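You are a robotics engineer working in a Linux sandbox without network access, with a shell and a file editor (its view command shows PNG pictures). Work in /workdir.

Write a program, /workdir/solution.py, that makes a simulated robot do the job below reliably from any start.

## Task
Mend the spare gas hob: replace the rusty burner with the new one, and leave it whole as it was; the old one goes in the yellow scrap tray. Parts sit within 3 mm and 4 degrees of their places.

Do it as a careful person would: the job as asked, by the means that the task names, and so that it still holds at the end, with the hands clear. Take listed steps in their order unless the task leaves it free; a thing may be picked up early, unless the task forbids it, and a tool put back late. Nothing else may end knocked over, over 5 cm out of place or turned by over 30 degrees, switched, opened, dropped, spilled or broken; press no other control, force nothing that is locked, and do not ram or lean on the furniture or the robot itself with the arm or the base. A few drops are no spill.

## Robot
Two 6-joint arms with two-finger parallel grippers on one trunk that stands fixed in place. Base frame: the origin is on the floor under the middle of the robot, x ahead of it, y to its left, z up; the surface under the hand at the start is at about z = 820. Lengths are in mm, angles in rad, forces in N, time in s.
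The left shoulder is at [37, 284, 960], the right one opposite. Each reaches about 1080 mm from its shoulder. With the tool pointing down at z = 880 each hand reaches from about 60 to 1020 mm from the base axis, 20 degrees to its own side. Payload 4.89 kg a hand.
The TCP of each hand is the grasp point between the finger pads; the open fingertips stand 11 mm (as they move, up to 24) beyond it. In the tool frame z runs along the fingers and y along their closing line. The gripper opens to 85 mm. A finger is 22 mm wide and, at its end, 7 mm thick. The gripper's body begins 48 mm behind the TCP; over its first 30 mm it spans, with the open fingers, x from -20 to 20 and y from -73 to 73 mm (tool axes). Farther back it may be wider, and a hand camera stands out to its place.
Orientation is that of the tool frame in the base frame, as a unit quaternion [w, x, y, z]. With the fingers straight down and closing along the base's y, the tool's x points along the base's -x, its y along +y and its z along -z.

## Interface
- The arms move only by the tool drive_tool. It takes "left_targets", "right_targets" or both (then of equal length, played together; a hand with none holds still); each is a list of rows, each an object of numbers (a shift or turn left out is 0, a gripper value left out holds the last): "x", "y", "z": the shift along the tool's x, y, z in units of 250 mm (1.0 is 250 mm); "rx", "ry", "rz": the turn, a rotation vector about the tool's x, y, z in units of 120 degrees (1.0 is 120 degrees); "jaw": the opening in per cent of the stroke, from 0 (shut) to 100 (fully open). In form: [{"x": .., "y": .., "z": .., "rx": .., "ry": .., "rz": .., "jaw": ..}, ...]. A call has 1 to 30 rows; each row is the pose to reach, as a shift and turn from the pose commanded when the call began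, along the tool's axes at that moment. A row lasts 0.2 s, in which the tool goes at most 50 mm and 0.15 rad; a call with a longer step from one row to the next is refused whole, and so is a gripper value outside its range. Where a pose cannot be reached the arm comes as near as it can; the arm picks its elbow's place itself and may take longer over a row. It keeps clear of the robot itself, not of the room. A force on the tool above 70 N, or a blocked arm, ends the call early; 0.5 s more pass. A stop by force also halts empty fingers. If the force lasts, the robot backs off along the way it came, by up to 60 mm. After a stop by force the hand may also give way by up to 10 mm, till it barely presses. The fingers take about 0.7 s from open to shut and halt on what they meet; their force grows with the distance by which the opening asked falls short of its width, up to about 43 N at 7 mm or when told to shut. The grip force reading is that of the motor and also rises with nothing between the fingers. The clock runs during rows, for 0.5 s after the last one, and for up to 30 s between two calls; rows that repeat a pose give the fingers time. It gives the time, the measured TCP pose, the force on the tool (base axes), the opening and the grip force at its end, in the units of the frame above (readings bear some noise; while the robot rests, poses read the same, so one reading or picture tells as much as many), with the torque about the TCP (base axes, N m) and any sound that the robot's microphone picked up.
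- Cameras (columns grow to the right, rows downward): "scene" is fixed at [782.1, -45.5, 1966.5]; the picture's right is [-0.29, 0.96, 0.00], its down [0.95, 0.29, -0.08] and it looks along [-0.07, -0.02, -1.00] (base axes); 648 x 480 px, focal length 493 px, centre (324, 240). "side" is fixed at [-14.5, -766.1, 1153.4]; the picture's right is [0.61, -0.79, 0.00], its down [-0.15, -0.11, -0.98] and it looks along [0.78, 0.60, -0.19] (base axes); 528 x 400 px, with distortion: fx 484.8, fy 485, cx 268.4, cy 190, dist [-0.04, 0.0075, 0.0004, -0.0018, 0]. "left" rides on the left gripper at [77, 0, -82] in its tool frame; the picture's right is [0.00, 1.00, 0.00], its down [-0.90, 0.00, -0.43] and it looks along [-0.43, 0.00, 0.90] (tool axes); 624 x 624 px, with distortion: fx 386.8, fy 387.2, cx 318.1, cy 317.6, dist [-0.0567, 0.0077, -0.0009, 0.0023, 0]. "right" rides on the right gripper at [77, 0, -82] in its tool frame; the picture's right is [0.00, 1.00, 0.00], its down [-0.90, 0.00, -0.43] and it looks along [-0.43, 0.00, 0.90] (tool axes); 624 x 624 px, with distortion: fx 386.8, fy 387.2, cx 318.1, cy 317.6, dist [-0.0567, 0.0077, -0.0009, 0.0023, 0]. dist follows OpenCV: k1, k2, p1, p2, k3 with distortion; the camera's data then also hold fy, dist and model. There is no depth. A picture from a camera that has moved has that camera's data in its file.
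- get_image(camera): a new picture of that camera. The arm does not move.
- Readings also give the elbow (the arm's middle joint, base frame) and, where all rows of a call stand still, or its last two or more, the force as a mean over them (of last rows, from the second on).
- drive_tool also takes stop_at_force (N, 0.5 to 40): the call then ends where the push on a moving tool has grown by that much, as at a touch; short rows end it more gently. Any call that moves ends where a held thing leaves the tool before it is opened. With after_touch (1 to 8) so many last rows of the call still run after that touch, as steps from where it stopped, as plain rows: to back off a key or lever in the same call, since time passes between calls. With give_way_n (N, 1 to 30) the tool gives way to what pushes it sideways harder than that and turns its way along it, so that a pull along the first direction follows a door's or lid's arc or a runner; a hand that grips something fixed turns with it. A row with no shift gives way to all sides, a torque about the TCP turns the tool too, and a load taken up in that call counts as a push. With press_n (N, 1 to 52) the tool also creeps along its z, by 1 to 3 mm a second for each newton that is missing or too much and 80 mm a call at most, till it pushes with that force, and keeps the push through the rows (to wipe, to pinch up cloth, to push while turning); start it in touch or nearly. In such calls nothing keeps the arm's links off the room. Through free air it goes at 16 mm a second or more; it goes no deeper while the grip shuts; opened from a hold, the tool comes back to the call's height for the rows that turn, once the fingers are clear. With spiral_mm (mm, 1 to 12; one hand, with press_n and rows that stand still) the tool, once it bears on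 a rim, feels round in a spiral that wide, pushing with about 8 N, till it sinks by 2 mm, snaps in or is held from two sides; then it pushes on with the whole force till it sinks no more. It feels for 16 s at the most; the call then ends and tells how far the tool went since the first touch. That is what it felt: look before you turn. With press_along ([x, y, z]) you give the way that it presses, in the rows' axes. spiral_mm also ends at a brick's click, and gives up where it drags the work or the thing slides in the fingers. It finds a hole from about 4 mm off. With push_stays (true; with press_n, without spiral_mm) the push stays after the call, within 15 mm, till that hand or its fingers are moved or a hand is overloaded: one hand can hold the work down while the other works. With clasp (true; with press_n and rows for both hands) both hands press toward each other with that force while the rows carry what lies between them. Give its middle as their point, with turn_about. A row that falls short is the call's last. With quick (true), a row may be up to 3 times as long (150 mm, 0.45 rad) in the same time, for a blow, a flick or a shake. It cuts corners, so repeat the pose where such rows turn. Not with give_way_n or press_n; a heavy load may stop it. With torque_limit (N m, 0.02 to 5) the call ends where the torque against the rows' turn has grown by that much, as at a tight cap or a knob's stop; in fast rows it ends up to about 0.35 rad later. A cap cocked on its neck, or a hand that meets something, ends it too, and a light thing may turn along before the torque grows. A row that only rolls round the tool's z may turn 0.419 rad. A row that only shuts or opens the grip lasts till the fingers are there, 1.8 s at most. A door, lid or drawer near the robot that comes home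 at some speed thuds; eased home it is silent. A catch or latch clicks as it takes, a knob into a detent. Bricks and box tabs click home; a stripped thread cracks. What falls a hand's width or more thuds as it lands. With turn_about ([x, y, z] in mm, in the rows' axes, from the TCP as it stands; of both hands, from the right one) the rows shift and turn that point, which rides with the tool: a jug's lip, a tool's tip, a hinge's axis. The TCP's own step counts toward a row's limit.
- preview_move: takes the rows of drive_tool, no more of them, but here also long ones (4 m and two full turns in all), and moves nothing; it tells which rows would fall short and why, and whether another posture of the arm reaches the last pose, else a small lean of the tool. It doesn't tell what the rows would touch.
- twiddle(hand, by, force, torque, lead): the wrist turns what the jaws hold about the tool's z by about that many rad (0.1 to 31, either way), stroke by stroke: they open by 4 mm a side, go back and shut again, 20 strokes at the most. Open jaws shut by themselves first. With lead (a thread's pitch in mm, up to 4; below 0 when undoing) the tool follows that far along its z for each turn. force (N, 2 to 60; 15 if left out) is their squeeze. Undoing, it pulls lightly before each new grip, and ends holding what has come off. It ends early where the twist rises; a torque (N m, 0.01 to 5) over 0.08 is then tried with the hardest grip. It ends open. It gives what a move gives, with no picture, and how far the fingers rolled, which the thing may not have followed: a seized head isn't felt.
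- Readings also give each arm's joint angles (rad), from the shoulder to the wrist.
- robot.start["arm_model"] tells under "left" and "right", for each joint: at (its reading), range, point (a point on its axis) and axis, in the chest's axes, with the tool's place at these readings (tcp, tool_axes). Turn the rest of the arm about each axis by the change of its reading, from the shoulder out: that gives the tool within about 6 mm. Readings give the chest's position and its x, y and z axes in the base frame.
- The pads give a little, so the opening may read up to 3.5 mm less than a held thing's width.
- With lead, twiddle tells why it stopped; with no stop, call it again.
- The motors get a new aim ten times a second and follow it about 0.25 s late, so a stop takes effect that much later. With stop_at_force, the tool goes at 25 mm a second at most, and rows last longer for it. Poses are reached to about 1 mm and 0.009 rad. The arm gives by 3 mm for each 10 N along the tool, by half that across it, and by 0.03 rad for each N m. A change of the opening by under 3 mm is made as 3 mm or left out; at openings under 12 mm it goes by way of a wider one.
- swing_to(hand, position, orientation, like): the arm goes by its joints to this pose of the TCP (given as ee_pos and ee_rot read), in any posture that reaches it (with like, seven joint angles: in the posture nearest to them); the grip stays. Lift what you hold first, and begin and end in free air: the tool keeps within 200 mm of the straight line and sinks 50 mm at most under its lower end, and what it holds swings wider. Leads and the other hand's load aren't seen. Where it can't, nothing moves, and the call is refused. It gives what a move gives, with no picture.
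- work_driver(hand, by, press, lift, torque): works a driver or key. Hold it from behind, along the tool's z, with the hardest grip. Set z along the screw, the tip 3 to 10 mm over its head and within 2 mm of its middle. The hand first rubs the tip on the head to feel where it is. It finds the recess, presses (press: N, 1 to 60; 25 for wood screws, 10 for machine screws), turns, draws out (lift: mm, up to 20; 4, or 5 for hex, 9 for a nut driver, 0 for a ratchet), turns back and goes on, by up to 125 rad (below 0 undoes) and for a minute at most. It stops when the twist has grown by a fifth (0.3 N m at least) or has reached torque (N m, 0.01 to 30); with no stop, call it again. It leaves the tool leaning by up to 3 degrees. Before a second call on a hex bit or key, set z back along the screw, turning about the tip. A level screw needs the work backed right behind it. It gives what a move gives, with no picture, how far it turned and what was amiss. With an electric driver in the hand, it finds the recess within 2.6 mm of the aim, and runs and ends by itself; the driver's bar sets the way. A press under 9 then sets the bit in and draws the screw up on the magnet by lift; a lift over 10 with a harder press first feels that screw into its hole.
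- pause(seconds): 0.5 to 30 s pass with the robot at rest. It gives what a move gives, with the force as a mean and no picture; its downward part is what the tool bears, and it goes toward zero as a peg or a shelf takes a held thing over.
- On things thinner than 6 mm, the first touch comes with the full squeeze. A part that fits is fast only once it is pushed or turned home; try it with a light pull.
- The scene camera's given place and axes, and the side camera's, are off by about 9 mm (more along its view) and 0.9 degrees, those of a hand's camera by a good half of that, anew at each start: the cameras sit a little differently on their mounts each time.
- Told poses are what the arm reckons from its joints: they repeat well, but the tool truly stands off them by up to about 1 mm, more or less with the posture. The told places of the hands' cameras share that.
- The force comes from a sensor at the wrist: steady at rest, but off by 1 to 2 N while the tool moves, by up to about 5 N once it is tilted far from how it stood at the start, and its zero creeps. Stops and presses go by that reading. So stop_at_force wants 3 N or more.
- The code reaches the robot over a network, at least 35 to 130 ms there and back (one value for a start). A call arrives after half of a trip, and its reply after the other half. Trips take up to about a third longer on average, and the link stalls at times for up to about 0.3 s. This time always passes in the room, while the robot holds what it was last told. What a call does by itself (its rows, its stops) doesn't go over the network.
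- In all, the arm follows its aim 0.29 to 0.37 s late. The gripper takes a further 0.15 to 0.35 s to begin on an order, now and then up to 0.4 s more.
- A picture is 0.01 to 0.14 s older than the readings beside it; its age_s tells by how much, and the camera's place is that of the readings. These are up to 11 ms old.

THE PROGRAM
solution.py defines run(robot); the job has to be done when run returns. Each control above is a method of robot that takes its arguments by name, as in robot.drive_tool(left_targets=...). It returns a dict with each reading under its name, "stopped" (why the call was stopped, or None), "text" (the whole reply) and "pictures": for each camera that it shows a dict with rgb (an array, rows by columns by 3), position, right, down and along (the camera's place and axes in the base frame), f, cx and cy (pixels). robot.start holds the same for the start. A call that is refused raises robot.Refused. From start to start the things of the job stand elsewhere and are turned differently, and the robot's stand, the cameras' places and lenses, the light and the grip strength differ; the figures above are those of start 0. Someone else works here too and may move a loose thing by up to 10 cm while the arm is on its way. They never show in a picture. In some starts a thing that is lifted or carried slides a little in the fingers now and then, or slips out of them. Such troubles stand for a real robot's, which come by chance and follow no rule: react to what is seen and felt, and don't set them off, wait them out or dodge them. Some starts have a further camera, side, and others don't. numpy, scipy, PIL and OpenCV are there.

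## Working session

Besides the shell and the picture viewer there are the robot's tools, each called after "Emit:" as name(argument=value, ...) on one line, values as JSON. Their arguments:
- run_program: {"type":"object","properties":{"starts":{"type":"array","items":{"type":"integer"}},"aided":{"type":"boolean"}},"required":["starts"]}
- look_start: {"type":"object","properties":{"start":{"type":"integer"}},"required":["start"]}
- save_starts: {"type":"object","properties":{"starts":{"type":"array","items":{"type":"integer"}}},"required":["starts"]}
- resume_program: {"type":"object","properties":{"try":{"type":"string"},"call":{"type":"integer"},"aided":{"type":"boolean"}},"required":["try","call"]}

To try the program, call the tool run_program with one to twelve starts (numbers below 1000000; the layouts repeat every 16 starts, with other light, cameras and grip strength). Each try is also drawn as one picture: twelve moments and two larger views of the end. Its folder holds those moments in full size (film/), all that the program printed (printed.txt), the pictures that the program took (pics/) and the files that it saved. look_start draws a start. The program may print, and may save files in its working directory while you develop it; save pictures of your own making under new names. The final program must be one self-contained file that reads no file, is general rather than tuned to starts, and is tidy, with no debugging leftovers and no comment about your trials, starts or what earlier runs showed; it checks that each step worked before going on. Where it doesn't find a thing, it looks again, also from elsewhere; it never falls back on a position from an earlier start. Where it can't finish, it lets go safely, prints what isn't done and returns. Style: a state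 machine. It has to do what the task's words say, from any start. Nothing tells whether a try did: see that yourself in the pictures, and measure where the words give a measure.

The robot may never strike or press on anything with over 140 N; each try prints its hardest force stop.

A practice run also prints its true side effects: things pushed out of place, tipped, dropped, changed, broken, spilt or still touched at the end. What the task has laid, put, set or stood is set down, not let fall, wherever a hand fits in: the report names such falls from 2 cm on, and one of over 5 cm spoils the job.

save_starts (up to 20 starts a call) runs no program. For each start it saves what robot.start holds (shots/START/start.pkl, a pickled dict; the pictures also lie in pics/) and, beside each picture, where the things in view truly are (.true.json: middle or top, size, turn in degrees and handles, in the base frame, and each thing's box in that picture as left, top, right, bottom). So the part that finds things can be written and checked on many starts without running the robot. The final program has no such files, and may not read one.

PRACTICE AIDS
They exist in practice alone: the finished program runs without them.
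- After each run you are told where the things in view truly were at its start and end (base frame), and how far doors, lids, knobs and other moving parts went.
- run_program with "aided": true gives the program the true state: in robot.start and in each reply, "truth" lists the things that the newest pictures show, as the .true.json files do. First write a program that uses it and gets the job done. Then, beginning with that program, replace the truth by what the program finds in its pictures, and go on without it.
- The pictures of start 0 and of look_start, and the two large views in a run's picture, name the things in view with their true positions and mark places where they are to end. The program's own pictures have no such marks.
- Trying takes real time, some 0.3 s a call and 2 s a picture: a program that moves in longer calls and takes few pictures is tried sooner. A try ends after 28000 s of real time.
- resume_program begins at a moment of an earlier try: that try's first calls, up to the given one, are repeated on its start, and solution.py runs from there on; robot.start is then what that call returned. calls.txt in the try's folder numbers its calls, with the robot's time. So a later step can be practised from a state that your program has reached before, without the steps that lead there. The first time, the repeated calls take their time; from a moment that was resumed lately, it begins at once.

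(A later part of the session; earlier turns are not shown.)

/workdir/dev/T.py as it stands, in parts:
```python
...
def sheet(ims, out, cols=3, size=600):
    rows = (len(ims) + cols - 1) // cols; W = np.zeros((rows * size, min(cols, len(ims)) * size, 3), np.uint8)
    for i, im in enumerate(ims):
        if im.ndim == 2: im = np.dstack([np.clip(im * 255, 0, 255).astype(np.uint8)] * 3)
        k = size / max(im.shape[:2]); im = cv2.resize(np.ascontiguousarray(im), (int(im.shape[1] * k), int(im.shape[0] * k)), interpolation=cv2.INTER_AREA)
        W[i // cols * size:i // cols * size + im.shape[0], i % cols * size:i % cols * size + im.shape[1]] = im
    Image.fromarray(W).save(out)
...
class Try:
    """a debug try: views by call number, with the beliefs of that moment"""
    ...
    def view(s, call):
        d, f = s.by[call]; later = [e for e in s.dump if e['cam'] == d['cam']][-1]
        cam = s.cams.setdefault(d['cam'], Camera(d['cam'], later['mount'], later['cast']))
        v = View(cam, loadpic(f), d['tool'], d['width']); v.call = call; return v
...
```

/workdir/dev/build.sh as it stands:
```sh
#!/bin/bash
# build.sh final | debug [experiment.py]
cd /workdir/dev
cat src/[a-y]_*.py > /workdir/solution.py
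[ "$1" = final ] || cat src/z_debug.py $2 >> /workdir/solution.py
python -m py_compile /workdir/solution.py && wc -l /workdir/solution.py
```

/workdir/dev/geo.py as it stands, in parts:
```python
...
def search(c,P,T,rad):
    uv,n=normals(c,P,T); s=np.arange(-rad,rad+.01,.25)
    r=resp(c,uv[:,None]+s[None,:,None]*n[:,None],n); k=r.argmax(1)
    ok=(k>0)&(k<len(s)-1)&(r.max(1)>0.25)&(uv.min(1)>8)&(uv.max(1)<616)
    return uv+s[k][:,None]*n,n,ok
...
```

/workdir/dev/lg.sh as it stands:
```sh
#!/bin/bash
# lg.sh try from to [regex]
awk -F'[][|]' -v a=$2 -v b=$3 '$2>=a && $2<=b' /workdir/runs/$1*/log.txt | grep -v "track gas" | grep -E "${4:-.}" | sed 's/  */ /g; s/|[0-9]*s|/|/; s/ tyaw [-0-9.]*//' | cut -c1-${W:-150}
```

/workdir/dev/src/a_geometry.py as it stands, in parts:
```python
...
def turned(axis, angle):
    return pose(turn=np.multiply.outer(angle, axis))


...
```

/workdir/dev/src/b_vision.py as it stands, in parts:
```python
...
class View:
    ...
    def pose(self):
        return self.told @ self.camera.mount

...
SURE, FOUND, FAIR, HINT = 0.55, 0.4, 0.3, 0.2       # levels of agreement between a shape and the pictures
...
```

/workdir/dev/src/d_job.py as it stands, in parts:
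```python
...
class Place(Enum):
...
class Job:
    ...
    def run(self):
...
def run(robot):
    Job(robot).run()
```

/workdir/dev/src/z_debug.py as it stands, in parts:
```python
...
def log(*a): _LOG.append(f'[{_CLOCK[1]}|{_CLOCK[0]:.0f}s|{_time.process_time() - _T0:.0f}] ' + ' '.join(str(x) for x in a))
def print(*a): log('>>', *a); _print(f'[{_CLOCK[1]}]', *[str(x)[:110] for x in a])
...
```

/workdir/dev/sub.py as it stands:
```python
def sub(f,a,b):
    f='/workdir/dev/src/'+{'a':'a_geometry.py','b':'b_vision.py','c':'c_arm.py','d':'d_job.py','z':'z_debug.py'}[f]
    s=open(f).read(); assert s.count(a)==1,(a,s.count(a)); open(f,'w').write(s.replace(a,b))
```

Emit:
run_program(starts=[51,52,55,57,58], aided=true)

```text
start 51: the program ran to its end; ended at 782 s after 425 calls; force stops 0; side effects: none; picture: runs/025_start51/film.png
truly, at the start (base frame, mm): new burner middle [773.0, 183.0, 854.0], turned -58.0 degrees; drip bowl middle [801.0, -50.0, 895.0], turned -90.0 degrees; flame cap middle [801.0, -50.0, 911.0], turned -90.0 degrees; pan support middle [801.0, -50.0, 915.0], turned -90.0 degrees; rusty burner middle [801.0, -50.0, 880.0], turned -90.0 degrees; yellow scrap tray top [691.0, -360.0, 824.0], turned -90.0 degrees; spare hob knob middle [652.0, -120.0, 860.0], turned to 0.0 degrees (shut 0.0, open 90.0); wooden block middle [773.0, 183.0, 832.0], turned -58.0 degrees; scrap tray middle [691.0, -360.0, 835.0], turned -90.0 degrees; spare gas hob middle [801.0, -50.0, 857.0], turned -90.0 degrees
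truly, at the end (base frame, mm): new burner middle [801.0, -50.0, 880.0], turned -111.0 degrees; drip bowl middle [801.0, -49.0, 895.0], turned -86.0 degrees; flame cap middle [801.0, -50.0, 911.0], turned -90.0 degrees; pan support middle [801.0, -50.0, 915.0], turned -90.0 degrees; rusty burner middle [691.0, -359.0, 852.0], turned -80.0 degrees; yellow scrap tray top [691.0, -360.0, 824.0], turned -90.0 degrees; scrap tray middle [691.0, -360.0, 835.0], turned -90.0 degrees; spare hob knob middle [652.0, -120.0, 860.0], turned to 0.0 degrees (shut 0.0, open 90.0)
truly, parts that move: spare hob knob turns from 0 (shut) to 90 (open) degrees: 0 at the start, 0 to 0 on the way, 0 at the end; top left dish cupboard drawer slides from 0 (shut) to 308 (open) mm: 0 at the start, 0 to 0 on the way, 0 at the end; top right dish cupboard drawer slides from 0 (shut) to 308 (open) mm: 0 at the start, 0 to 0 on the way, 0 at the end; right dish cupboard door turns from 0 (shut) to 108 (open) degrees: 0 at the start, 0 to 0 on the way, 0 at the end
[146] TEST MOVE scrap tray by [ 43. -88.   0.]
[173] set_down: the scrap tray isn't seen where it was
[244] TEST MOVE new burner by [ 50. -28.   0.]
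[248] approach: the new burner isn't seen where it was
[356] approach: the pan support isn't seen where it was
[425] The hob is whole again with the new burner, and the rusty one is in the scrap tray.
moves 9 cpu 71

start 52: the program ran to its end; ended at 834 s after 468 calls; force stops 0; side effects: none; picture: runs/025_start52/film.png
truly, at the start (base frame, mm): new burner middle [790.0, 173.0, 848.0], turned 107.0 degrees; drip bowl middle [801.0, -50.0, 895.0], turned -90.0 degrees; flame cap middle [801.0, -50.0, 911.0], turned -90.0 degrees; pan support middle [801.0, -50.0, 915.0], turned -90.0 degrees; rusty burner middle [801.0, -50.0, 880.0], turned -90.0 degrees; yellow scrap tray top [691.0, -360.0, 824.0], turned -90.0 degrees; wooden block middle [676.0, 260.0, 832.0], turned -90.0 degrees; spare hob knob middle [652.0, -120.0, 860.0], turned to 0.0 degrees (shut 0.0, open 90.0); scrap tray middle [691.0, -360.0, 835.0], turned -90.0 degrees
truly, at the end (base frame, mm): new burner middle [801.0, -51.0, 880.0], turned 36.0 degrees; drip bowl middle [801.0, -49.0, 895.0], turned -94.0 degrees; flame cap middle [801.0, -51.0, 911.0], turned -90.0 degrees; pan support middle [801.0, -49.0, 915.0], turned -90.0 degrees; rusty burner middle [691.0, -360.0, 852.0], turned -76.0 degrees; yellow scrap tray top [691.0, -360.0, 824.0], turned -90.0 degrees; scrap tray middle [691.0, -360.0, 835.0], turned -90.0 degrees; wooden block middle [676.0, 260.0, 832.0], turned -90.0 degrees; spare hob knob middle [652.0, -120.0, 860.0], turned to 0.0 degrees (shut 0.0, open 90.0)
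truly, parts that move: spare hob knob turns from 0 (shut) to 90 (open) degrees: 0 at the start, 0 to 0 on the way, 0 at the end; top left dish cupboard drawer slides from 0 (shut) to 308 (open) mm: 0 at the start, 0 to 0 on the way, 0 at the end; top right dish cupboard drawer slides from 0 (shut) to 308 (open) mm: 0 at the start, 0 to 0 on the way, 0 at the end; right dish cupboard door turns from 0 (shut) to 108 (open) degrees: 0 at the start, 0 to 0 on the way, 0 at the end
[140] TEST MOVE scrap tray by [-12. -81.   0.]
[162] set_down: the scrap tray isn't seen where it was
[245] TEST MOVE new burner by [-31. -92.   0.]
[249] approach: the new burner isn't seen where it was
[289] carry: stopped in row 12 (left hand): the held thing left the tool; the commanded pose is now the measured one
[468] The hob is whole again with the new burner, and the rusty one is in the scrap tray.
moves 10 cpu 78

start 55: the program ran to its end; ended at 736 s after 415 calls; force stops 0; side effects: none; picture: runs/025_start55/film.png
truly, at the start (base frame, mm): new burner middle [736.0, 168.0, 854.0], turned -94.0 degrees; drip bowl middle [801.0, -50.0, 895.0], turned -90.0 degrees; flame cap middle [801.0, -50.0, 911.0], turned -90.0 degrees; pan support middle [801.0, -50.0, 915.0], turned -90.0 degrees; rusty burner middle [801.0, -50.0, 880.0], turned -90.0 degrees; yellow scrap tray top [691.0, -360.0, 824.0], turned -90.0 degrees; scrap tray middle [691.0, -360.0, 835.0], turned -90.0 degrees; spare hob knob middle [652.0, -120.0, 860.0], turned to 0.0 degrees (shut 0.0, open 90.0); gas hob leaflet middle [883.0, -435.0, 953.0], turned -88.0 degrees; wooden block middle [736.0, 168.0, 832.0], turned -94.0 degrees; spare gas hob middle [801.0, -50.0, 857.0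], turned -90.0 degrees
truly, at the end (base frame, mm): new burner middle [801.0, -50.0, 880.0], turned -69.0 degrees; drip bowl middle [802.0, -50.0, 895.0], turned -88.0 degrees; flame cap middle [801.0, -51.0, 911.0], turned -91.0 degrees; pan support middle [801.0, -51.0, 915.0], turned -90.0 degrees; rusty burner middle [691.0, -362.0, 852.0], turned -99.0 degrees; yellow scrap tray top [691.0, -362.0, 824.0], turned -90.0 degrees; scrap tray middle [691.0, -362.0, 835.0], turned -90.0 degrees; spare hob knob middle [652.0, -120.0, 860.0], turned to 0.0 degrees (shut 0.0, open 90.0)
truly, parts that move: spare hob knob turns from 0 (shut) to 90 (open) degrees: 0 at the start, 0 to 0 on the way, 0 at the end; top left dish cupboard drawer slides from 0 (shut) to 308 (open) mm: 0 at the start, 0 to 0 on the way, 0 at the end; top right dish cupboard drawer slides from 0 (shut) to 308 (open) mm: 0 at the start, 0 to 0 on the way, 0 at the end; right dish cupboard door turns from 0 (shut) to 108 (open) degrees: 0 at the start, 0 to 0 on the way, 0 at the end
[141] TEST MOVE scrap tray by [ 70. -56.   0.]
[212] TEST MOVE new burner by [77. -3.  0.]
[217] approach: the new burner isn't seen where it was
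[415] The hob is whole again with the new burner, and the rusty one is in the scrap tray.
moves 8 cpu 77

start 57: the program ran to its end; ended at 640 s after 344 calls; force stops 0; side effects: none; picture: runs/025_start57/film.png
truly, at the start (base frame, mm): new burner middle [794.0, 177.0, 854.0], turned -84.0 degrees; drip bowl middle [851.0, -100.0, 895.0], turned -90.0 degrees; flame cap middle [851.0, -100.0, 911.0], turned -90.0 degrees; pan support middle [851.0, -100.0, 915.0], turned -90.0 degrees; rusty burner middle [851.0, -100.0, 880.0], turned -90.0 degrees; yellow scrap tray top [741.0, -410.0, 824.0], turned -90.0 degrees; scrap tray middle [741.0, -410.0, 835.0], turned -90.0 degrees; spare hob knob middle [702.0, -170.0, 860.0], turned to 0.0 degrees (shut 0.0, open 90.0)
truly, at the end (base frame, mm): new burner middle [851.0, -100.0, 880.0], turned -103.0 degrees; drip bowl middle [852.0, -100.0, 895.0], turned -88.0 degrees; flame cap middle [851.0, -100.0, 911.0], turned -90.0 degrees; pan support middle [850.0, -101.0, 915.0], turned -90.0 degrees; rusty burner middle [741.0, -410.0, 852.0], turned -90.0 degrees; yellow scrap tray top [741.0, -410.0, 824.0], turned -90.0 degrees; scrap tray middle [741.0, -410.0, 835.0], turned -90.0 degrees; spare hob knob middle [702.0, -170.0, 860.0], turned to 0.0 degrees (shut 0.0, open 90.0)
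truly, parts that move: spare hob knob turns from 0 (shut) to 90 (open) degrees: 0 at the start, 0 to 0 on the way, 0 at the end; top left dish cupboard drawer slides from 0 (shut) to 308 (open) mm: 0 at the start, 0 to 0 on the way, 0 at the end; top right dish cupboard drawer slides from 0 (shut) to 308 (open) mm: 0 at the start, 0 to 0 on the way, 0 at the end; right dish cupboard door turns from 0 (shut) to 108 (open) degrees: 0 at the start, 0 to 0 on the way, 0 at the end
[175] TEST MOVE new burner by [30. 20.  0.]
[179] approach: the new burner isn't seen where it was
[344] The hob is whole again with the new burner, and the rusty one is in the scrap tray.
moves 8 cpu 68

start 58: the program ran to its end; ended at 753 s after 420 calls; force stops 0; side effects: none; picture: runs/025_start58/film.png
truly, at the start (base frame, mm): new burner middle [807.0, 180.0, 848.0], turned -174.0 degrees; drip bowl middle [801.0, -50.0, 895.0], turned -90.0 degrees; flame cap middle [801.0, -50.0, 911.0], turned -90.0 degrees; pan support middle [801.0, -50.0, 915.0], turned -90.0 degrees; rusty burner middle [801.0, -50.0, 880.0], turned -90.0 degrees; yellow scrap tray top [691.0, -360.0, 824.0], turned -90.0 degrees; scrap tray middle [691.0, -360.0, 835.0], turned -90.0 degrees; spare hob knob middle [652.0, -120.0, 860.0], turned to 0.0 degrees (shut 0.0, open 90.0); gas hob leaflet middle [885.0, -453.0, 953.0], turned -86.0 degrees; spare gas hob middle [801.0, -50.0, 857.0], turned -90.0 degrees; wooden block middle [676.0, 260.0, 832.0], turned -90.0 degrees
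truly, at the end (base frame, mm): new burner middle [801.0, -50.0, 880.0], turned 170.0 degrees; drip bowl middle [801.0, -50.0, 895.0], turned -92.0 degrees; flame cap middle [800.0, -49.0, 911.0], turned -90.0 degrees; pan support middle [801.0, -50.0, 915.0], turned -89.0 degrees; rusty burner middle [691.0, -360.0, 852.0], turned -76.0 degrees; yellow scrap tray top [691.0, -360.0, 824.0], turned -90.0 degrees; scrap tray middle [691.0, -360.0, 835.0], turned -90.0 degrees; wooden block middle [676.0, 260.0, 832.0], turned -90.0 degrees; spare hob knob middle [652.0, -120.0, 860.0], turned to 0.0 degrees (shut 0.0, open 90.0)
truly, parts that move: spare hob knob turns from 0 (shut) to 90 (open) degrees: 0 at the start, 0 to 0 on the way, 0 at the end; top left dish cupboard drawer slides from 0 (shut) to 308 (open) mm: 0 at the start, 0 to 0 on the way, 0 at the end; top right dish cupboard drawer slides from 0 (shut) to 308 (open) mm: 0 at the start, 0 to 0 on the way, 0 at the end; right dish cupboard door turns from 0 (shut) to 108 (open) degrees: 0 at the start, 0 to 0 on the way, 0 at the end
[147] TEST MOVE scrap tray by [66.  6.  0.]
[174] set_down: the scrap tray isn't seen where it was
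[260] TEST MOVE new burner by [ 34. -51.   0.]
[264] approach: the new burner isn't seen where it was
[420] The hob is whole again with the new burner, and the rusty one is in the scrap tray.
moves 9 cpu 69
```

```bash
cd /workdir/dev; python sm.py 025 | cut -c1-170; grep -h "mount " ../runs/025*/log.txt | cut -c1-70; W=170 ./lg.sh 025_start51 345 375;  W=170 ./lg.sh 025_start55 141 200 "feel|tray|tra |TASK|load"
```

```text
== 025_start51 pan>Ar flame>Ar drip>Ar rusty>Tr rusty>Tr new>Sl new>Sl drip>Sl flame>Sr pan>Sr pan>Sr
[122|223s|25] load drip bowl [802.7 -48.7 927. ] tilt 3.1 hd -0.4 | err [-0.3 0.3 1. ] ttilt 3 tyaw 1.0 slid [-1.4 -1.2 0.4] [-3.1 -0.3 0. ] w 4.0 0.57
[146|265s|28] >> TEST MOVE scrap tray by [ 43. -88. 0.]
[167|306s|32] track scrap tra [ 691.3 -317.7 835.6] tilt 0.3 hd 2.4 | err [ 0.3 42.3 0.6] ttilt 0 tyaw 0.0 0.44
[173|315s|34] track scrap tra [ 691.3 -317.7 835.6] tilt 0.3 hd 2.4 | err [ 0.3 42.3 0.6] ttilt 0 tyaw 0.0 0.10
[173|315s|34] >> set_down: the scrap tray isn't seen where it was
[244|450s|45] >> TEST MOVE new burner by [ 50. -28. 0.]
[248|457s|45] >> approach: the new burner isn't seen where it was
[256|469s|45] fit new burne n1 v[253, 256] 0.11 [735.6 205.4 850.5] tilt 14.6
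[277|502s|48] load new burne [773.8 184.2 880.7] tilt 0.2 hd 6.3 | err [0.8 0.2 0.7] ttilt 0 tyaw 31.0 slid [ 2.6 0.2 25. ] [ 0. 0.2 -0. ] w 57.2 0.71
[356|656s|60] >> approach: the pan support isn't seen where it was
[364|667s|60] fit pan suppo n1 v[361, 364] 0.05 [ 663.2 -559.3 833.4] tilt 5.1
== 025_start52 pan>Ar flame>Ar drip>Ar rusty>Tr rusty>Tr new>Sl new>Sl new>Sl drip>Sl flame>Sr pan>Sr
[55|94s|16] load pan suppo [798.9 -48.4 944.7] tilt 0.5 hd -0.0 | err [-2.1 1.6 -0.3] ttilt 0 tyaw 0.0 slid [ 0.3 0.5 -0.6] [-0.4 -0.2 0. ] w 54.7 0.52
[61|110s|17] load pan suppo [ 703.4 -259.7 926.1] tilt 0.6 hd -0.0 | err [-1.6 1.3 0.1] ttilt 0 tyaw 0.0 slid [0.8 0.8 3.8] [-0. -0.2 0.5] w 54.7 0.59
[123|226s|26] load drip bowl [697.3 45.3 910.1] tilt 3.1 hd 0.1 | err [-1.7 1.3 -0.9] ttilt 3 tyaw -2.0 slid [ 1.6 -1. 3.8] [-4.4 -0.5 0. ] w 4.1 0.62
[140|254s|29] >> TEST MOVE scrap tray by [-12. -81. 0.]
[162|294s|32] track scrap tra [ 701.6 -277.6 834.3] tilt 0.3 hd 3.3 | err [10.6 82.4 -0.7] ttilt 0 tyaw 0.0 0.09
[162|294s|32] >> set_down: the scrap tray isn't seen where it was
[191|349s|36] fit scrap tra n1 v[188, 191] 0.21 [ 689.4 -297.9 833.9] tilt 0.2
[208|374s|38] hover rusty bur [798.9 -48.6 880.2] tilt 0.1 hd 0.2 | err [-2.1 1.4 0.2] ttilt 0 tyaw 0.0
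[237|431s|42] track gas hob [798.1 -49. 856.9] tilt 0.2 hd 0.2 | err [-2.9 1. -0.1] ttilt 0 tyaw 0.0 0.63
[245|445s|44] >> TEST MOVE new burner by [-31. -92. 0.]
[249|451s|44] >> approach: the new burner isn't seen where it was
[257|463s|44] fit new burne n1 v[254, 257] 0.06 [820. 264.8 852.7] tilt 11.8
[289|514s|50] >> carry: stopped in row 12 (left hand): the held thing left the tool; the commanded pose is now the measured one
[351|619s|57] load drip bowl [693.9 44.6 914.9] tilt 1.4 hd -0.3 | err [-1.1 0.6 -1.1] ttilt 1 tyaw -4.0 slid [ 3.2 -0.2 0.3] [-1.3 0.1 0. ] w 4.1 0.61
[437|783s|70] fit pan suppo n1 v[434, 437] 0.54 [799.4 -48. 914.9] tilt 0.2
== 025_start55 pan>Ar flame>Ar drip>Ar rusty>Tr new>Sr new>Sl drip>Sl flame>Sr pan>Sr
[42|68s|13] fit new burne n1 v[39, 42] 0.34 [740.9 165.7 833.2] tilt 10.1
[141|246s|29] >> TEST MOVE scrap tray by [ 70. -56. 0.]
[162|290s|33] track scrap tra [ 690.7 -421.5 834.6] tilt 0.1 hd 0.1 | err [ -0.3 -61.5 -0.4] ttilt 0 tyaw 0.0 0.48
[167|300s|35] track scrap tra [ 703.9 -383.5 834.7] tilt 0.1 hd -89.8 | err [ 12.9 -21.5 -0.3] ttilt 0 tyaw 0.0 0.39
[212|377s|41] >> TEST MOVE new burner by [77. -3. 0.]
[217|388s|41] >> approach: the new burner isn't seen where it was
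[227|405s|42] fit new burne n1 v[224, 227] 0.08 [667.1 160.2 850.9] tilt 7.6
[369|663s|64] fit pan suppo n1 v[366, 369] 0.51 [800.8 -51. 915.8] tilt 0.3
[393|698s|70] fit pan suppo n1 v[387, 390, 393] 0.51 [800.9 -50.8 915.6] tilt 0.3
== 025_start57 pan>Ar flame>Ar drip>Ar rusty>Tr new>Sl new>Sl drip>Sr flame>Sr pan>Sr
[175|328s|38] >> TEST MOVE new burner by [30. 20. 0.]
[179|334s|38] >> approach: the new burner isn't seen where it was
[187|346s|39] fit new burne n1 v[184, 187] 0.14 [770.3 161. 860.2] tilt 6.3
== 025_start58 pan>Ar flame>Ar drip>Ar rusty>Tr rusty>Tr new>Sl new>Sl drip>Sl flame>Sr pan>Sr
[147|259s|28] >> TEST MOVE scrap tray by [66. 6. 0.]
[167|301s|31] feel True [14.8 21.5 5.6]
[174|309s|33] track scrap tra [ 624.5 -367.6 834.7] tilt 0.1 hd -1.3 | err [-66.5 -7.6 -0.3] ttilt 0 tyaw 0.0 0.05
[174|309s|33] >> set_down: the scrap tray isn't seen where it was
[203|366s|37] fit scrap tra n1 v[200, 203] 0.34 [ 660.1 -361.4 834.6] tilt 0.2
[252|449s|43] track gas hob [800.6 -53.2 858.1] tilt 0.1 hd -0.7 | err [-0.4 -3.2 1.1] ttilt 0 tyaw 0.0 0.57
[260|463s|45] >> TEST MOVE new burner by [ 34. -51. 0.]
[264|469s|45] >> approach: the new burner isn't seen where it was
[272|481s|46] fit new burne n1 v[269, 272] 0.09 [772.5 226.5 852. ] tilt 13.2
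[365|652s|60] hover pan suppo [ 660. -566.1 841.1] tilt 0.4 hd 0.9 | err [ 0. -2.1 1.1] ttilt 0 tyaw 1.0
[42|71s|13] mount right [-0.4  2.9  4.3] [-0.81, 0.05, 0.25] [-0.02999
[42|71s|13] mount left [  1.9   1.9 -24.2] [0.22, 0.03, 0.35] [0.03999
[43|71s|13] mount right [-0.1  2.   3.6] [-0.26, -0.41, -0.05] [-0.050
[43|71s|13] mount left [ 0.5 -1.5 -4.2] [0.33, -0.59, -0.19] [0.0, 0.0
[42|68s|13] mount right [3.  1.4 3. ] [0.33, -0.02, 0.6] [0.0500000007
[42|68s|13] mount left [ 5.1 -6.   6.7] [0.07, -0.09, 0.45] [0.0500000
[41|68s|13] mount right [-3.1  0.4 13.2] [-0.26, 0.06, -0.53] [-0.0099
[41|68s|13] mount left [ 4.6 -0.6 -3.3] [0.34, 0.52, 0.15] [0.02999999
[42|69s|12] mount right [ 0.2  1.2 14. ] [0.15, -0.28, -0.08] [0.00999
[42|69s|12] mount left [ 1.7  3.9 -1.7] [0.24, -0.16, -0.08] [-0.00999
[353|59] fit flame cap n1 v[350, 353] 0.65 [800.8 -49.7 911.7] tilt 1.3
[353|59] located flame cap [800.8 -49.7 911.7] tilt 0.0 hd -0.1 | err [-0.2 0.3 0.7] ttilt 0
[353|60] TASK pan support -> SEAT right cost 2.2 depth 17 open 64 goal [ 0. 0. 20.5] tilt 0 hd 0 [-33. 0. -0. -11.] [ 15. 0. 0. -60.]
[356|60] fit pan suppo n1 v[356] 0.06 [ 657. -558.3 841.3] tilt 0.1
[356|60] >> approach: the pan support isn't seen where it was
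[364|60] fit pan suppo n1 v[361, 364] 0.05 [ 663.2 -559.3 833.4] tilt 5.1
[364|61] fit pan suppo n5400 v[361, 364] 0.76 [ 680.4 -615.7 841.3] tilt 0.4
[364|61] located pan suppo [ 680.5 -615.7 841.3] tilt 0.3 hd 1.0 | err [0.5 1.3 1.3] ttilt 0
[364|62] TASK pan support -> SEAT right cost 2.2 depth 17 open 64 goal [ 0. 0. 20.5] tilt 0 hd 0 [-36. 0. -0. -8.] [ 15. 0. 0. -60.]
[368|63] fit pan suppo n1 v[368] 0.64 [ 680.7 -615.8 841.2] tilt 0.3
[368|63] hover pan suppo [ 680.7 -615.8 841.2] tilt 0.3 hd 1.0 | err [0.7 1.2 1.2] ttilt 0
[372|63] feel False [-0.7 -0.5 -0.2]
[141|27] fit scrap tra n1 v[138, 141] 0.79 [ 691.1 -360. 834.1] tilt 0.1
[141|27] located scrap tra [ 691.1 -360. 834.1] tilt 0.1 hd -0.1 | err [ 0.1 0. -0.9] ttilt 0
[141|29] >> TEST MOVE scrap tray by [ 70. -56. 0.]
[141|29] TASK rusty burner -> TRAY right cost 0.1 depth 17 open 75 goal [-180.1 -254. -42.7] tilt 0 hd -15 [17. -0. -0. -2.] [-2. 0. 0. 2.]
[147|29] feel False [ 0.3 0.6 -0.3]
[151|30] feel False [ 0.1 -0.2 -0.4]
[153|31] load rusty bur [801.6 -50.6 946.6] tilt 0.4 hd -0.1 | err [ 0.6 0.4 -0.4] ttilt 0 slid [ 0.4 -0. 0. ] [ 0.6 -0.3 0. ] w 58.0 0.55
[154|31] feel False [-0.4 -0.2 0.5]
[156|32] load rusty bur [ 735.6 -142.9 948.1] tilt 0.3 hd -5.6 | err [0.6 0.1 0.1] ttilt 0 slid [ 0.3 -0. -0.2] [ 0.4 -0.5 -0. ] w 58.0 0.50
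[157|32] feel False [ 0.7 -0. 0.8]
[159|32] load rusty bur [ 676. -227. 961.6] tilt 0.3 hd -10.1 | err [ 0. 0. -0.4] ttilt 0 slid [0.6 0.1 0.1] [ 0.6 -0.4 0. ] w 58.0 0.50
[160|33] feel False [-0.7 0.1 -0.6]
[162|33] load rusty bur [ 620.6 -304.4 896.5] tilt 0.4 hd -15.2 | err [ 0.6 -0.4 -0.5] ttilt 0 slid [0.3 0.1 0.1] [ 0.4 -0.5 -0. ] w 58.0 0.43
[162|33] fit scrap tra n2548 v[162] 0.48 [ 690.7 -421.5 834.6] tilt 0.1
[162|33] track scrap tra [ 690.7 -421.5 834.6] tilt 0.1 hd 0.1 | err [ -0.3 -61.5 -0.4] ttilt 0 0.48
[164|34] load rusty bur [ 620.6 -304.4 896.5] tilt 0.4 hd -15.2 | err [ 0.6 -0.4 -0.5] ttilt 0 slid [0.3 0.1 0. ] [ 0.4 -0.5 -0. ] w 58.0 0.45
[165|34] feel False [-0.4 -0. -0.9]
[167|34] load rusty bur [ 690.5 -421.6 872.5] tilt 0.3 hd -9.6 | err [ 0.5 0.4 -0.5] ttilt 1 slid [ 0.2 -0.1 -0.1] [ 0.4 -0.4 -0. ] w 58.0 0.50
[167|35] fit scrap tra n2366 v[167] 0.42 [ 703.9 -383.5 834.7] tilt 0.1
[167|35] track scrap tra [ 703.9 -383.5 834.7] tilt 0.1 hd -89.8 | err [ 12.9 -21.5 -0.3] ttilt 0 0.39
[168|35] feel False [ 0.2 0.3 -0.6]
[170|35] load rusty bur [ 690.4 -421.5 889.9] tilt 0.5 hd -9.6 | err [ 0.4 -0.5 -0.1] ttilt 1 slid [ 0.5 -0.1 -0.1] [ 0.8 -0.3 0. ] w 58.0 0.47
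[171|35] feel False [-0. 0.2 0.6]
[173|36] load rusty bur [ 695.6 -407.3 878.8] tilt 0.6 hd -43.0 | err [ 0.6 -0.3 -0.2] ttilt 0 slid [ 0.1 -0.2 -0.1] [ 0.8 -0.3 0. ] w 58.0 0.57
[174|36] feel False [-0.3 -0.8 -0.4]
[176|36] load rusty bur [ 700.6 -393.2 872.3] tilt 0.2 hd -76.7 | err [-0.4 -0.2 -0.7] ttilt 0 slid [0.5 0.3 0.1] [ 0.2 -0.3 -0. ] w 58.0 0.60
[177|36] feel False [0.4 0. 0.5]
[179|37] load rusty bur [ 704.5 -383.3 865.6] tilt 0.1 hd -99.4 | err [ 0.5 -0.3 -0.4] ttilt 0 slid [ 0.7 0.3 -0. ] [ 0.1 -0.3 -0. ] w 58.0 0.62
[179|37] fit scrap tra n2184 v[179] 0.84 [ 691.4 -362. 834. ] tilt 0.1
[179|37] track scrap tra [ 691.4 -362. 834. ] tilt 0.1 hd 0.1 | err [ 0.4 0. -1. ] ttilt 0 0.84
[180|37] feel False [ 0.2 0.1 -0.7]
[182|38] load rusty bur [ 704.8 -383.5 871.5] tilt 0.1 hd -99.4 | err [ 0.8 -0.5 -0.5] ttilt 0 slid [0.4 0.5 0. ] [ 0. -0.3 -0. ] w 58.0 0.62
[183|38] feel False [-0.8 0.1 0.3]
[185|38] load rusty bur [ 698.6 -375.1 872.9] tilt 0.2 hd -63.6 | err [ 0.6 -0.1 -0.1] ttilt 0 slid [ 0.2 0.1 -0.1] [ 0.1 -0.3 -0. ] w 58.0 0.58
[186|38] feel False [ 0.4 -0.3 0.2]
[188|39] load rusty bur [ 694. -366.9 864.3] tilt 0.7 hd -27.5 | err [-0. 0.1 -0.7] ttilt 1 slid [ 0.4 -0.1 0. ] [ 0.3 -0.4 -0. ] w 58.0 0.54
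[189|39] feel False [-0.5 0.3 0.2]
[191|39] load rusty bur [ 691. -361.6 863.9] tilt 0.3 hd -9.0 | err [-0. -0.6 -0.1] ttilt 0 slid [ 0.5 -0.3 0.1] [ 0.1 -0.5 -0. ] w 58.0 0.49
[191|39] track scrap tra [ 691.2 -362. 834. ] tilt 0.1 hd 0.1 | err [ 0.2 -0. -1. ] ttilt 0 0.70
[195|39] feel True [ 0.2 0.4 12.7]
```

```bash
cd /workdir/dev; W=190 ./lg.sh 025_start51 262 305 "feel|TASK|load|hover|grasped|located"; cat > v3.py <<'E'
from T import *
t=Try('025_start51'); ims=[]
for c in [c for c in sorted(t.by) if 262<c<=292][:6]:
    ims.append(t.view(c).rgb[::-1,::-1]); print(c)
sheet(ims,'v.png',3,420)
E
python v3.py; python - <<'E'
import glob,re,numpy as np,collections
D=collections.defaultdict(list)
for f in sorted(glob.glob('/workdir/runs/0[12][0-9]*/log.txt')):
    if int(f.split('/')[3][:3])<18: continue
    cur=None
    for l in open(f):
        if 'grasped' in l: cur=[]; 
        m=re.search(r'load (\w+) .*slid \[([^\]]*)\]',l)
        if m and cur is not None:
            if not cur: D[m.group(1)].append(cur)
            cur.append(float(m.group(2).split()[2]))
for k,v in D.items():
    mx=sorted([max(c) for c in v])[::-1]; print(k,len(v),np.round(mx[:14],1))
E
```

```text
[262|46] located new burne [774.1 184.1 854.4] tilt 0.3 hd 6.6 | err [1.1 1.1 0.4] ttilt 0
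[262|47] TASK new burner -> SEAT left cost 1.6 depth 17 open 75 goal [ 0. 0. -14.4] tilt 0 hd -45 [-9. 5. 3. 30.] [-23. 5. -1. -7.]
[266|47] hover new burne [774.2 184.2 854.7] tilt 0.2 hd 6.6 | err [1.2 1.2 0.7] ttilt 0
[270|47] feel False [-0.4 -0.6 0.1]
[274|47] grasped w 57.6 [-0.4 -0. -0.2]
[275|48] feel False [0.1 0.2 0. ]
[277|48] load new burne [773.8 184.2 880.7] tilt 0.2 hd 6.3 | err [0.8 0.2 0.7] ttilt 0 slid [ 2.6 0.2 25. ] [ 0. 0.2 -0. ] w 57.2 0.71
[278|49] feel False [0.2 0.4 0.1]
[279|49] feel False [ 0.2 -0. -0.2]
[281|50] load new burne [827.8 82.1 941. ] tilt 0.4 hd -17.3 | err [0.8 1.1 0. ] ttilt 0 slid [ 2.7 0.7 25. ] [-0.1 0.3 0. ] w 57.2 0.68
[282|50] feel False [ 0.5 -0.5 0.8]
[284|50] load new burne [801.6 -49.6 941.2] tilt 0.3 hd -45.2 | err [0.6 0.4 0.2] ttilt 0 slid [ 3.1 0.7 25.1] [-0.1 0.4 0. ] w 57.2 0.63
[289|50] feel True [ 0.5 0.2 12.2]
[297|51] located new burne [802.2 -49.1 880.7] tilt 0.1 hd -45.2 | err [1.2 0.9 0.7] ttilt 0
[297|52] TASK drip bowl -> SEAT left cost 5.1 depth 4.4 open 25 goal [-0. 0. 0.5] tilt 0 hd 0 [-14. 0. -0. 13.] [-18. 0. 0. 18.]
[300|52] hover drip bowl [700.3 44. 907.9] tilt 0.1 hd -0.3 | err [1.3 1. 0.9] ttilt 0
[302|52] feel False [ 0.3 0.4 -0.3]
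[304|52] grasped w 4.0 [ 0.2 0. -0.1]
[305|52] feel False [-0.1 0.3 -0. ]
266
277
281
284
pan 87 [11.4  4.5  4.   3.5  3.4  1.8  0.9  0.9  0.8  0.8  0.8  0.8  0.7  0.7]
flame 89 [1.2 0.8 0.7 0.7 0.6 0.5 0.5 0.5 0.4 0.4 0.4 0.4 0.3 0.3]
drip 88 [3.8 2.5 2.5 2.1 2.  1.6 1.4 1.4 1.1 0.9 0.9 0.9 0.9 0.9]
rusty 45 [22.2  1.4  1.3  1.3  1.3  1.2  1.1  1.1  1.   1.   1.   1.   0.9  0.9]
new 45 [25.1 18.3 13.5  8.2  7.2  6.3  5.9  5.7  2.4  1.5  1.5  1.1  1.   0.7]
```

View /workdir/dev/v.png

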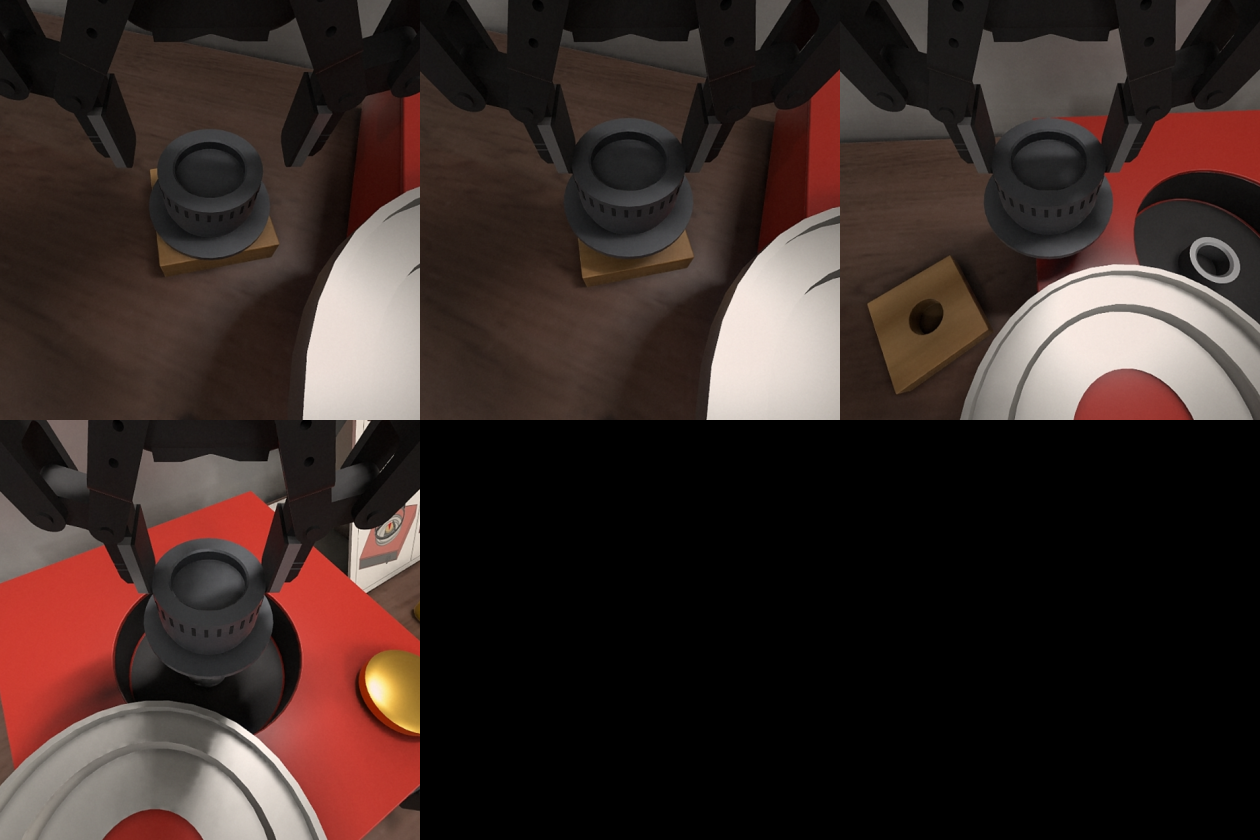

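```bash
cd /workdir/dev; python - <<'E'
from sub import sub
sub('d','fit = other if other.score > max(FOUND, fit.score + 0.2) else fit','fit = other if other.score > SURE else fit')
E
cat > e4.py <<'E'

def EXPERIMENT(job):
    """practice only: aim off on the first try at each seat, to test the checks"""
    rng = np.random.default_rng(int(abs(job.robot.start['pictures']['scene']['position'][0]) * 1000) + 1)
    done = set(); bp = Job.best_plan
    def new_bp(self, part, place, leans=(0,)):
        plan = bp(self, part, place, leans); w = self.world
        if plan and place is Place.SEAT and part.name not in done:
            done.add(part.name)
            d = rng.uniform(3, 5.5) * turned(Z, rng.uniform(0, 360))[:3, 0]; yaw = 0
            if part is w.support and rng.random() < 0.4: d *= 0; yaw = rng.choice([-4.5, 4.5])
            plan.goal = pose(d) @ plan.goal @ turned(Z, yaw); print(f'TEST OFF {part.name} {d} {yaw}')
        return plan
    Job.best_plan = new_bp
    job.run()
E
./build.sh debug e4.py
```

```text
1720 /workdir/solution.py
```

Emit:
run_program(starts=[59,60,61,62,63], aided=true)

```text
start 59: the program ran to its end; ended at 836 s after 473 calls; force stops 0; side effects: none; picture: runs/026_start59/film.png
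truly, at the start (base frame, mm): new burner middle [829.0, 200.0, 848.0], turned -105.0 degrees; drip bowl middle [801.0, -50.0, 895.0], turned -90.0 degrees; flame cap middle [801.0, -50.0, 911.0], turned -90.0 degrees; pan support middle [801.0, -50.0, 915.0], turned -90.0 degrees; rusty burner middle [801.0, -50.0, 880.0], turned -90.0 degrees; yellow scrap tray top [691.0, -360.0, 824.0], turned -90.0 degrees; wooden block middle [676.0, 260.0, 832.0], turned -90.0 degrees; scrap tray middle [691.0, -360.0, 835.0], turned -90.0 degrees; spare hob knob middle [652.0, -120.0, 860.0], turned to 0.0 degrees (shut 0.0, open 90.0); gas hob leaflet middle [878.0, -474.0, 953.0], turned -90.0 degrees; spare gas hob middle [801.0, -50.0, 857.0], turned -90.0 degrees
truly, at the end (base frame, mm): new burner middle [801.0, -50.0, 880.0], turned -135.0 degrees; drip bowl middle [801.0, -50.0, 895.0], turned -89.0 degrees; flame cap middle [800.0, -50.0, 911.0], turned -90.0 degrees; pan support middle [801.0, -49.0, 915.0], turned -90.0 degrees; rusty burner middle [690.0, -360.0, 852.0], turned -75.0 degrees; yellow scrap tray top [691.0, -360.0, 824.0], turned -90.0 degrees; scrap tray middle [691.0, -360.0, 835.0], turned -90.0 degrees; wooden block middle [676.0, 260.0, 832.0], turned -90.0 degrees; spare hob knob middle [652.0, -120.0, 860.0], turned to 0.0 degrees (shut 0.0, open 90.0)
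truly, parts that move: spare hob knob turns from 0 (shut) to 90 (open) degrees: 0 at the start, 0 to 0 on the way, 0 at the end; top left dish cupboard drawer slides from 0 (shut) to 308 (open) mm: 0 at the start, 0 to 0 on the way, 0 at the end; top right dish cupboard drawer slides from 0 (shut) to 308 (open) mm: 0 at the start, 0 to 0 on the way, 0 at the end; right dish cupboard door turns from 0 (shut) to 108 (open) degrees: 0 at the start, 0 to 0 on the way, 0 at the end
[183] TEST OFF new burner [-4.5  2.5  0. ] 0
[187] approach: the new burner isn't seen where it was
[236] TEST OFF drip bowl [ 2.9 -1.7  0. ] 0
[261] TEST OFF flame cap [2.1 2.5 0. ] 0
[363] TEST OFF pan support [-4.8  2.7  0. ] 0
[473] The hob is whole again with the new burner, and the rusty one is in the scrap tray.
moves 10 cpu 75

start 60: the program ran to its end; ended at 864 s after 486 calls; force stops 0; side effects: none; picture: runs/026_start60/film.png
truly, at the start (base frame, mm): new burner middle [921.0, 82.0, 848.0], turned -104.0 degrees; drip bowl middle [801.0, -150.0, 895.0], turned -90.0 degrees; flame cap middle [801.0, -150.0, 911.0], turned -90.0 degrees; pan support middle [801.0, -150.0, 915.0], turned -90.0 degrees; rusty burner middle [801.0, -150.0, 880.0], turned -90.0 degrees; yellow scrap tray top [691.0, -460.0, 824.0], turned -90.0 degrees; wooden block middle [676.0, 160.0, 832.0], turned -90.0 degrees; spare hob knob middle [652.0, -220.0, 860.0], turned to 0.0 degrees (shut 0.0, open 90.0); scrap tray middle [691.0, -460.0, 835.0], turned -90.0 degrees
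truly, at the end (base frame, mm): new burner middle [801.0, -150.0, 880.0], turned -111.0 degrees; drip bowl middle [801.0, -149.0, 895.0], turned -86.0 degrees; flame cap middle [801.0, -151.0, 911.0], turned -91.0 degrees; pan support middle [802.0, -149.0, 915.0], turned -90.0 degrees; rusty burner middle [691.0, -460.0, 852.0], turned -90.0 degrees; yellow scrap tray top [691.0, -460.0, 824.0], turned -90.0 degrees; spare hob knob middle [652.0, -220.0, 860.0], turned to 0.0 degrees (shut 0.0, open 90.0); scrap tray middle [691.0, -460.0, 835.0], turned -90.0 degrees; wooden block middle [676.0, 160.0, 832.0], turned -90.0 degrees
truly, parts that move: spare hob knob turns from 0 (shut) to 90 (open) degrees: 0 at the start, 0 to 0 on the way, 0 at the end; top left dish cupboard drawer slides from 0 (shut) to 308 (open) mm: 0 at the start, 0 to 0 on the way, 0 at the end; top right dish cupboard drawer slides from 0 (shut) to 308 (open) mm: 0 at the start, 0 to 0 on the way, 0 at the end; right dish cupboard door turns from 0 (shut) to 108 (open) degrees: 0 at the start, 0 to 0 on the way, 0 at the end
[182] TEST OFF new burner [2.8 2.4 0. ] 0
[261] TEST OFF drip bowl [-3.2 -2.3  0. ] 0
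[321] TEST OFF flame cap [-3.8 -0.2  0. ] 0
[358] TEST OFF pan support [2.5 3.1 0. ] 0
[486] The hob is whole again with the new burner, and the rusty one is in the scrap tray.
moves 10 cpu 89

start 61: the program ran to its end; ended at 891 s after 501 calls; force stops 0; side effects: none; picture: runs/026_start61/film.png
truly, at the start (base frame, mm): new burner middle [807.0, 150.0, 854.0], turned -86.0 degrees; drip bowl middle [801.0, -50.0, 895.0], turned -90.0 degrees; flame cap middle [801.0, -50.0, 911.0], turned -90.0 degrees; pan support middle [801.0, -50.0, 915.0], turned -90.0 degrees; rusty burner middle [801.0, -50.0, 880.0], turned -90.0 degrees; yellow scrap tray top [691.0, -360.0, 824.0], turned -90.0 degrees; spare hob knob middle [652.0, -120.0, 860.0], turned to 0.0 degrees (shut 0.0, open 90.0); scrap tray middle [691.0, -360.0, 835.0], turned -90.0 degrees; wooden block middle [807.0, 150.0, 832.0], turned -86.0 degrees; spare gas hob middle [801.0, -50.0, 857.0], turned -90.0 degrees
truly, at the end (base frame, mm): new burner middle [801.0, -50.0, 880.0], turned -56.0 degrees; drip bowl middle [802.0, -51.0, 895.0], turned -93.0 degrees; flame cap middle [800.0, -50.0, 911.0], turned -90.0 degrees; pan support middle [801.0, -50.0, 915.0], turned -90.0 degrees; rusty burner middle [691.0, -360.0, 852.0], turned -105.0 degrees; yellow scrap tray top [691.0, -360.0, 824.0], turned -90.0 degrees; scrap tray middle [691.0, -360.0, 835.0], turned -90.0 degrees; spare hob knob middle [652.0, -120.0, 860.0], turned to 0.0 degrees (shut 0.0, open 90.0)
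truly, parts that move: spare hob knob turns from 0 (shut) to 90 (open) degrees: 0 at the start, 0 to 0 on the way, 0 at the end; top left dish cupboard drawer slides from 0 (shut) to 308 (open) mm: 0 at the start, 0 to 0 on the way, 0 at the end; top right dish cupboard drawer slides from 0 (shut) to 308 (open) mm: 0 at the start, 0 to 0 on the way, 0 at the end; right dish cupboard door turns from 0 (shut) to 108 (open) degrees: 0 at the start, 0 to 0 on the way, 0 at the end; left dish cupboard door turns from 0 (shut) to 108 (open) degrees: 0 at the start, 0 to 0 on the way, 0 at the end
[183] TEST OFF new burner [4.5 0.4 0. ] 0
[277] TEST OFF drip bowl [ 2.8 -3.5  0. ] 0
[311] TEST OFF flame cap [2.6 3.8 0. ] 0
[415] TEST OFF pan support [-0.  0.  0.] -4.5
[501] The hob is whole again with the new burner, and the rusty one is in the scrap tray.
moves 11 cpu 66

start 62: the program ran to its end; ended at 789 s after 428 calls; force stops 0; side effects: none; picture: runs/026_start62/film.png
truly, at the start (base frame, mm): new burner middle [855.0, 215.0, 848.0], turned 160.0 degrees; drip bowl middle [801.0, -50.0, 895.0], turned -90.0 degrees; flame cap middle [801.0, -50.0, 911.0], turned -90.0 degrees; pan support middle [801.0, -50.0, 915.0], turned -90.0 degrees; rusty burner middle [801.0, -50.0, 880.0], turned -90.0 degrees; yellow scrap tray top [691.0, -360.0, 824.0], turned -90.0 degrees; spare hob knob middle [652.0, -120.0, 860.0], turned to 0.0 degrees (shut 0.0, open 90.0); wooden block middle [676.0, 260.0, 832.0], turned -90.0 degrees; scrap tray middle [691.0, -360.0, 835.0], turned -90.0 degrees; spare gas hob middle [801.0, -50.0, 857.0], turned -90.0 degrees
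truly, at the end (base frame, mm): new burner middle [801.0, -50.0, 880.0], turned 106.0 degrees; drip bowl middle [801.0, -49.0, 895.0], turned -88.0 degrees; flame cap middle [801.0, -50.0, 911.0], turned -91.0 degrees; pan support middle [801.0, -50.0, 915.0], turned -90.0 degrees; rusty burner middle [691.0, -360.0, 852.0], turned -80.0 degrees; yellow scrap tray top [691.0, -360.0, 824.0], turned -90.0 degrees; scrap tray middle [691.0, -360.0, 835.0], turned -90.0 degrees; wooden block middle [676.0, 260.0, 832.0], turned -90.0 degrees; spare hob knob middle [652.0, -120.0, 860.0], turned to 0.0 degrees (shut 0.0, open 90.0)
truly, parts that move: spare hob knob turns from 0 (shut) to 90 (open) degrees: 0 at the start, 0 to 0 on the way, 0 at the end; top left dish cupboard drawer slides from 0 (shut) to 308 (open) mm: 0 at the start, 0 to 0 on the way, 0 at the end; top right dish cupboard drawer slides from 0 (shut) to 308 (open) mm: 0 at the start, 0 to 0 on the way, 0 at the end; right dish cupboard door turns from 0 (shut) to 108 (open) degrees: 0 at the start, 0 to 0 on the way, 0 at the end
[183] TEST OFF new burner [-4.8  1.7  0. ] 0
[187] approach: the new burner isn't seen where it was
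[246] TEST OFF drip bowl [1.7 4.1 0. ] 0
[282] TEST OFF flame cap [-4.3  2.8  0. ] 0
[346] TEST OFF pan support [-2.1 -2.9  0. ] 0
[428] The hob is whole again with the new burner, and the rusty one is in the scrap tray.
moves 9 cpu 61

start 63: the program ran to its end; ended at 806 s after 459 calls; force stops 0; side effects: none; picture: runs/026_start63/film.png
truly, at the start (base frame, mm): new burner middle [914.0, 187.0, 848.0], turned -137.0 degrees; drip bowl middle [851.0, -100.0, 895.0], turned -90.0 degrees; flame cap middle [851.0, -100.0, 911.0], turned -90.0 degrees; pan support middle [851.0, -100.0, 915.0], turned -90.0 degrees; rusty burner middle [851.0, -100.0, 880.0], turned -90.0 degrees; yellow scrap tray top [741.0, -410.0, 824.0], turned -90.0 degrees; wooden block middle [726.0, 210.0, 832.0], turned -90.0 degrees; spare hob knob middle [702.0, -170.0, 860.0], turned to 0.0 degrees (shut 0.0, open 90.0); scrap tray middle [741.0, -410.0, 835.0], turned -90.0 degrees
truly, at the end (base frame, mm): new burner middle [851.0, -99.0, 880.0], turned -164.0 degrees; drip bowl middle [852.0, -99.0, 895.0], turned -87.0 degrees; flame cap middle [852.0, -100.0, 911.0], turned -89.0 degrees; pan support middle [852.0, -100.0, 915.0], turned -90.0 degrees; rusty burner middle [740.0, -410.0, 852.0], turned -90.0 degrees; yellow scrap tray top [741.0, -410.0, 824.0], turned -90.0 degrees; scrap tray middle [741.0, -410.0, 835.0], turned -90.0 degrees; spare hob knob middle [702.0, -170.0, 860.0], turned to 0.0 degrees (shut 0.0, open 90.0)
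truly, parts that move: spare hob knob turns from 0 (shut) to 90 (open) degrees: 0 at the start, 0 to 0 on the way, 0 at the end; top left dish cupboard drawer slides from 0 (shut) to 308 (open) mm: 0 at the start, 0 to 0 on the way, 0 at the end; top right dish cupboard drawer slides from 0 (shut) to 308 (open) mm: 0 at the start, 0 to 0 on the way, 0 at the end; right dish cupboard door turns from 0 (shut) to 108 (open) degrees: 0 at the start, 0 to 0 on the way, 0 at the end
[182] TEST OFF new burner [-3.4  1.6  0. ] 0
[228] TEST OFF drip bowl [3.3 2.4 0. ] 0
[273] TEST OFF flame cap [0.  4.8 0. ] 0
[377] TEST OFF pan support [0. 0. 0.] 4.5
[459] The hob is whole again with the new burner, and the rusty one is in the scrap tray.
moves 10 cpu 73
```

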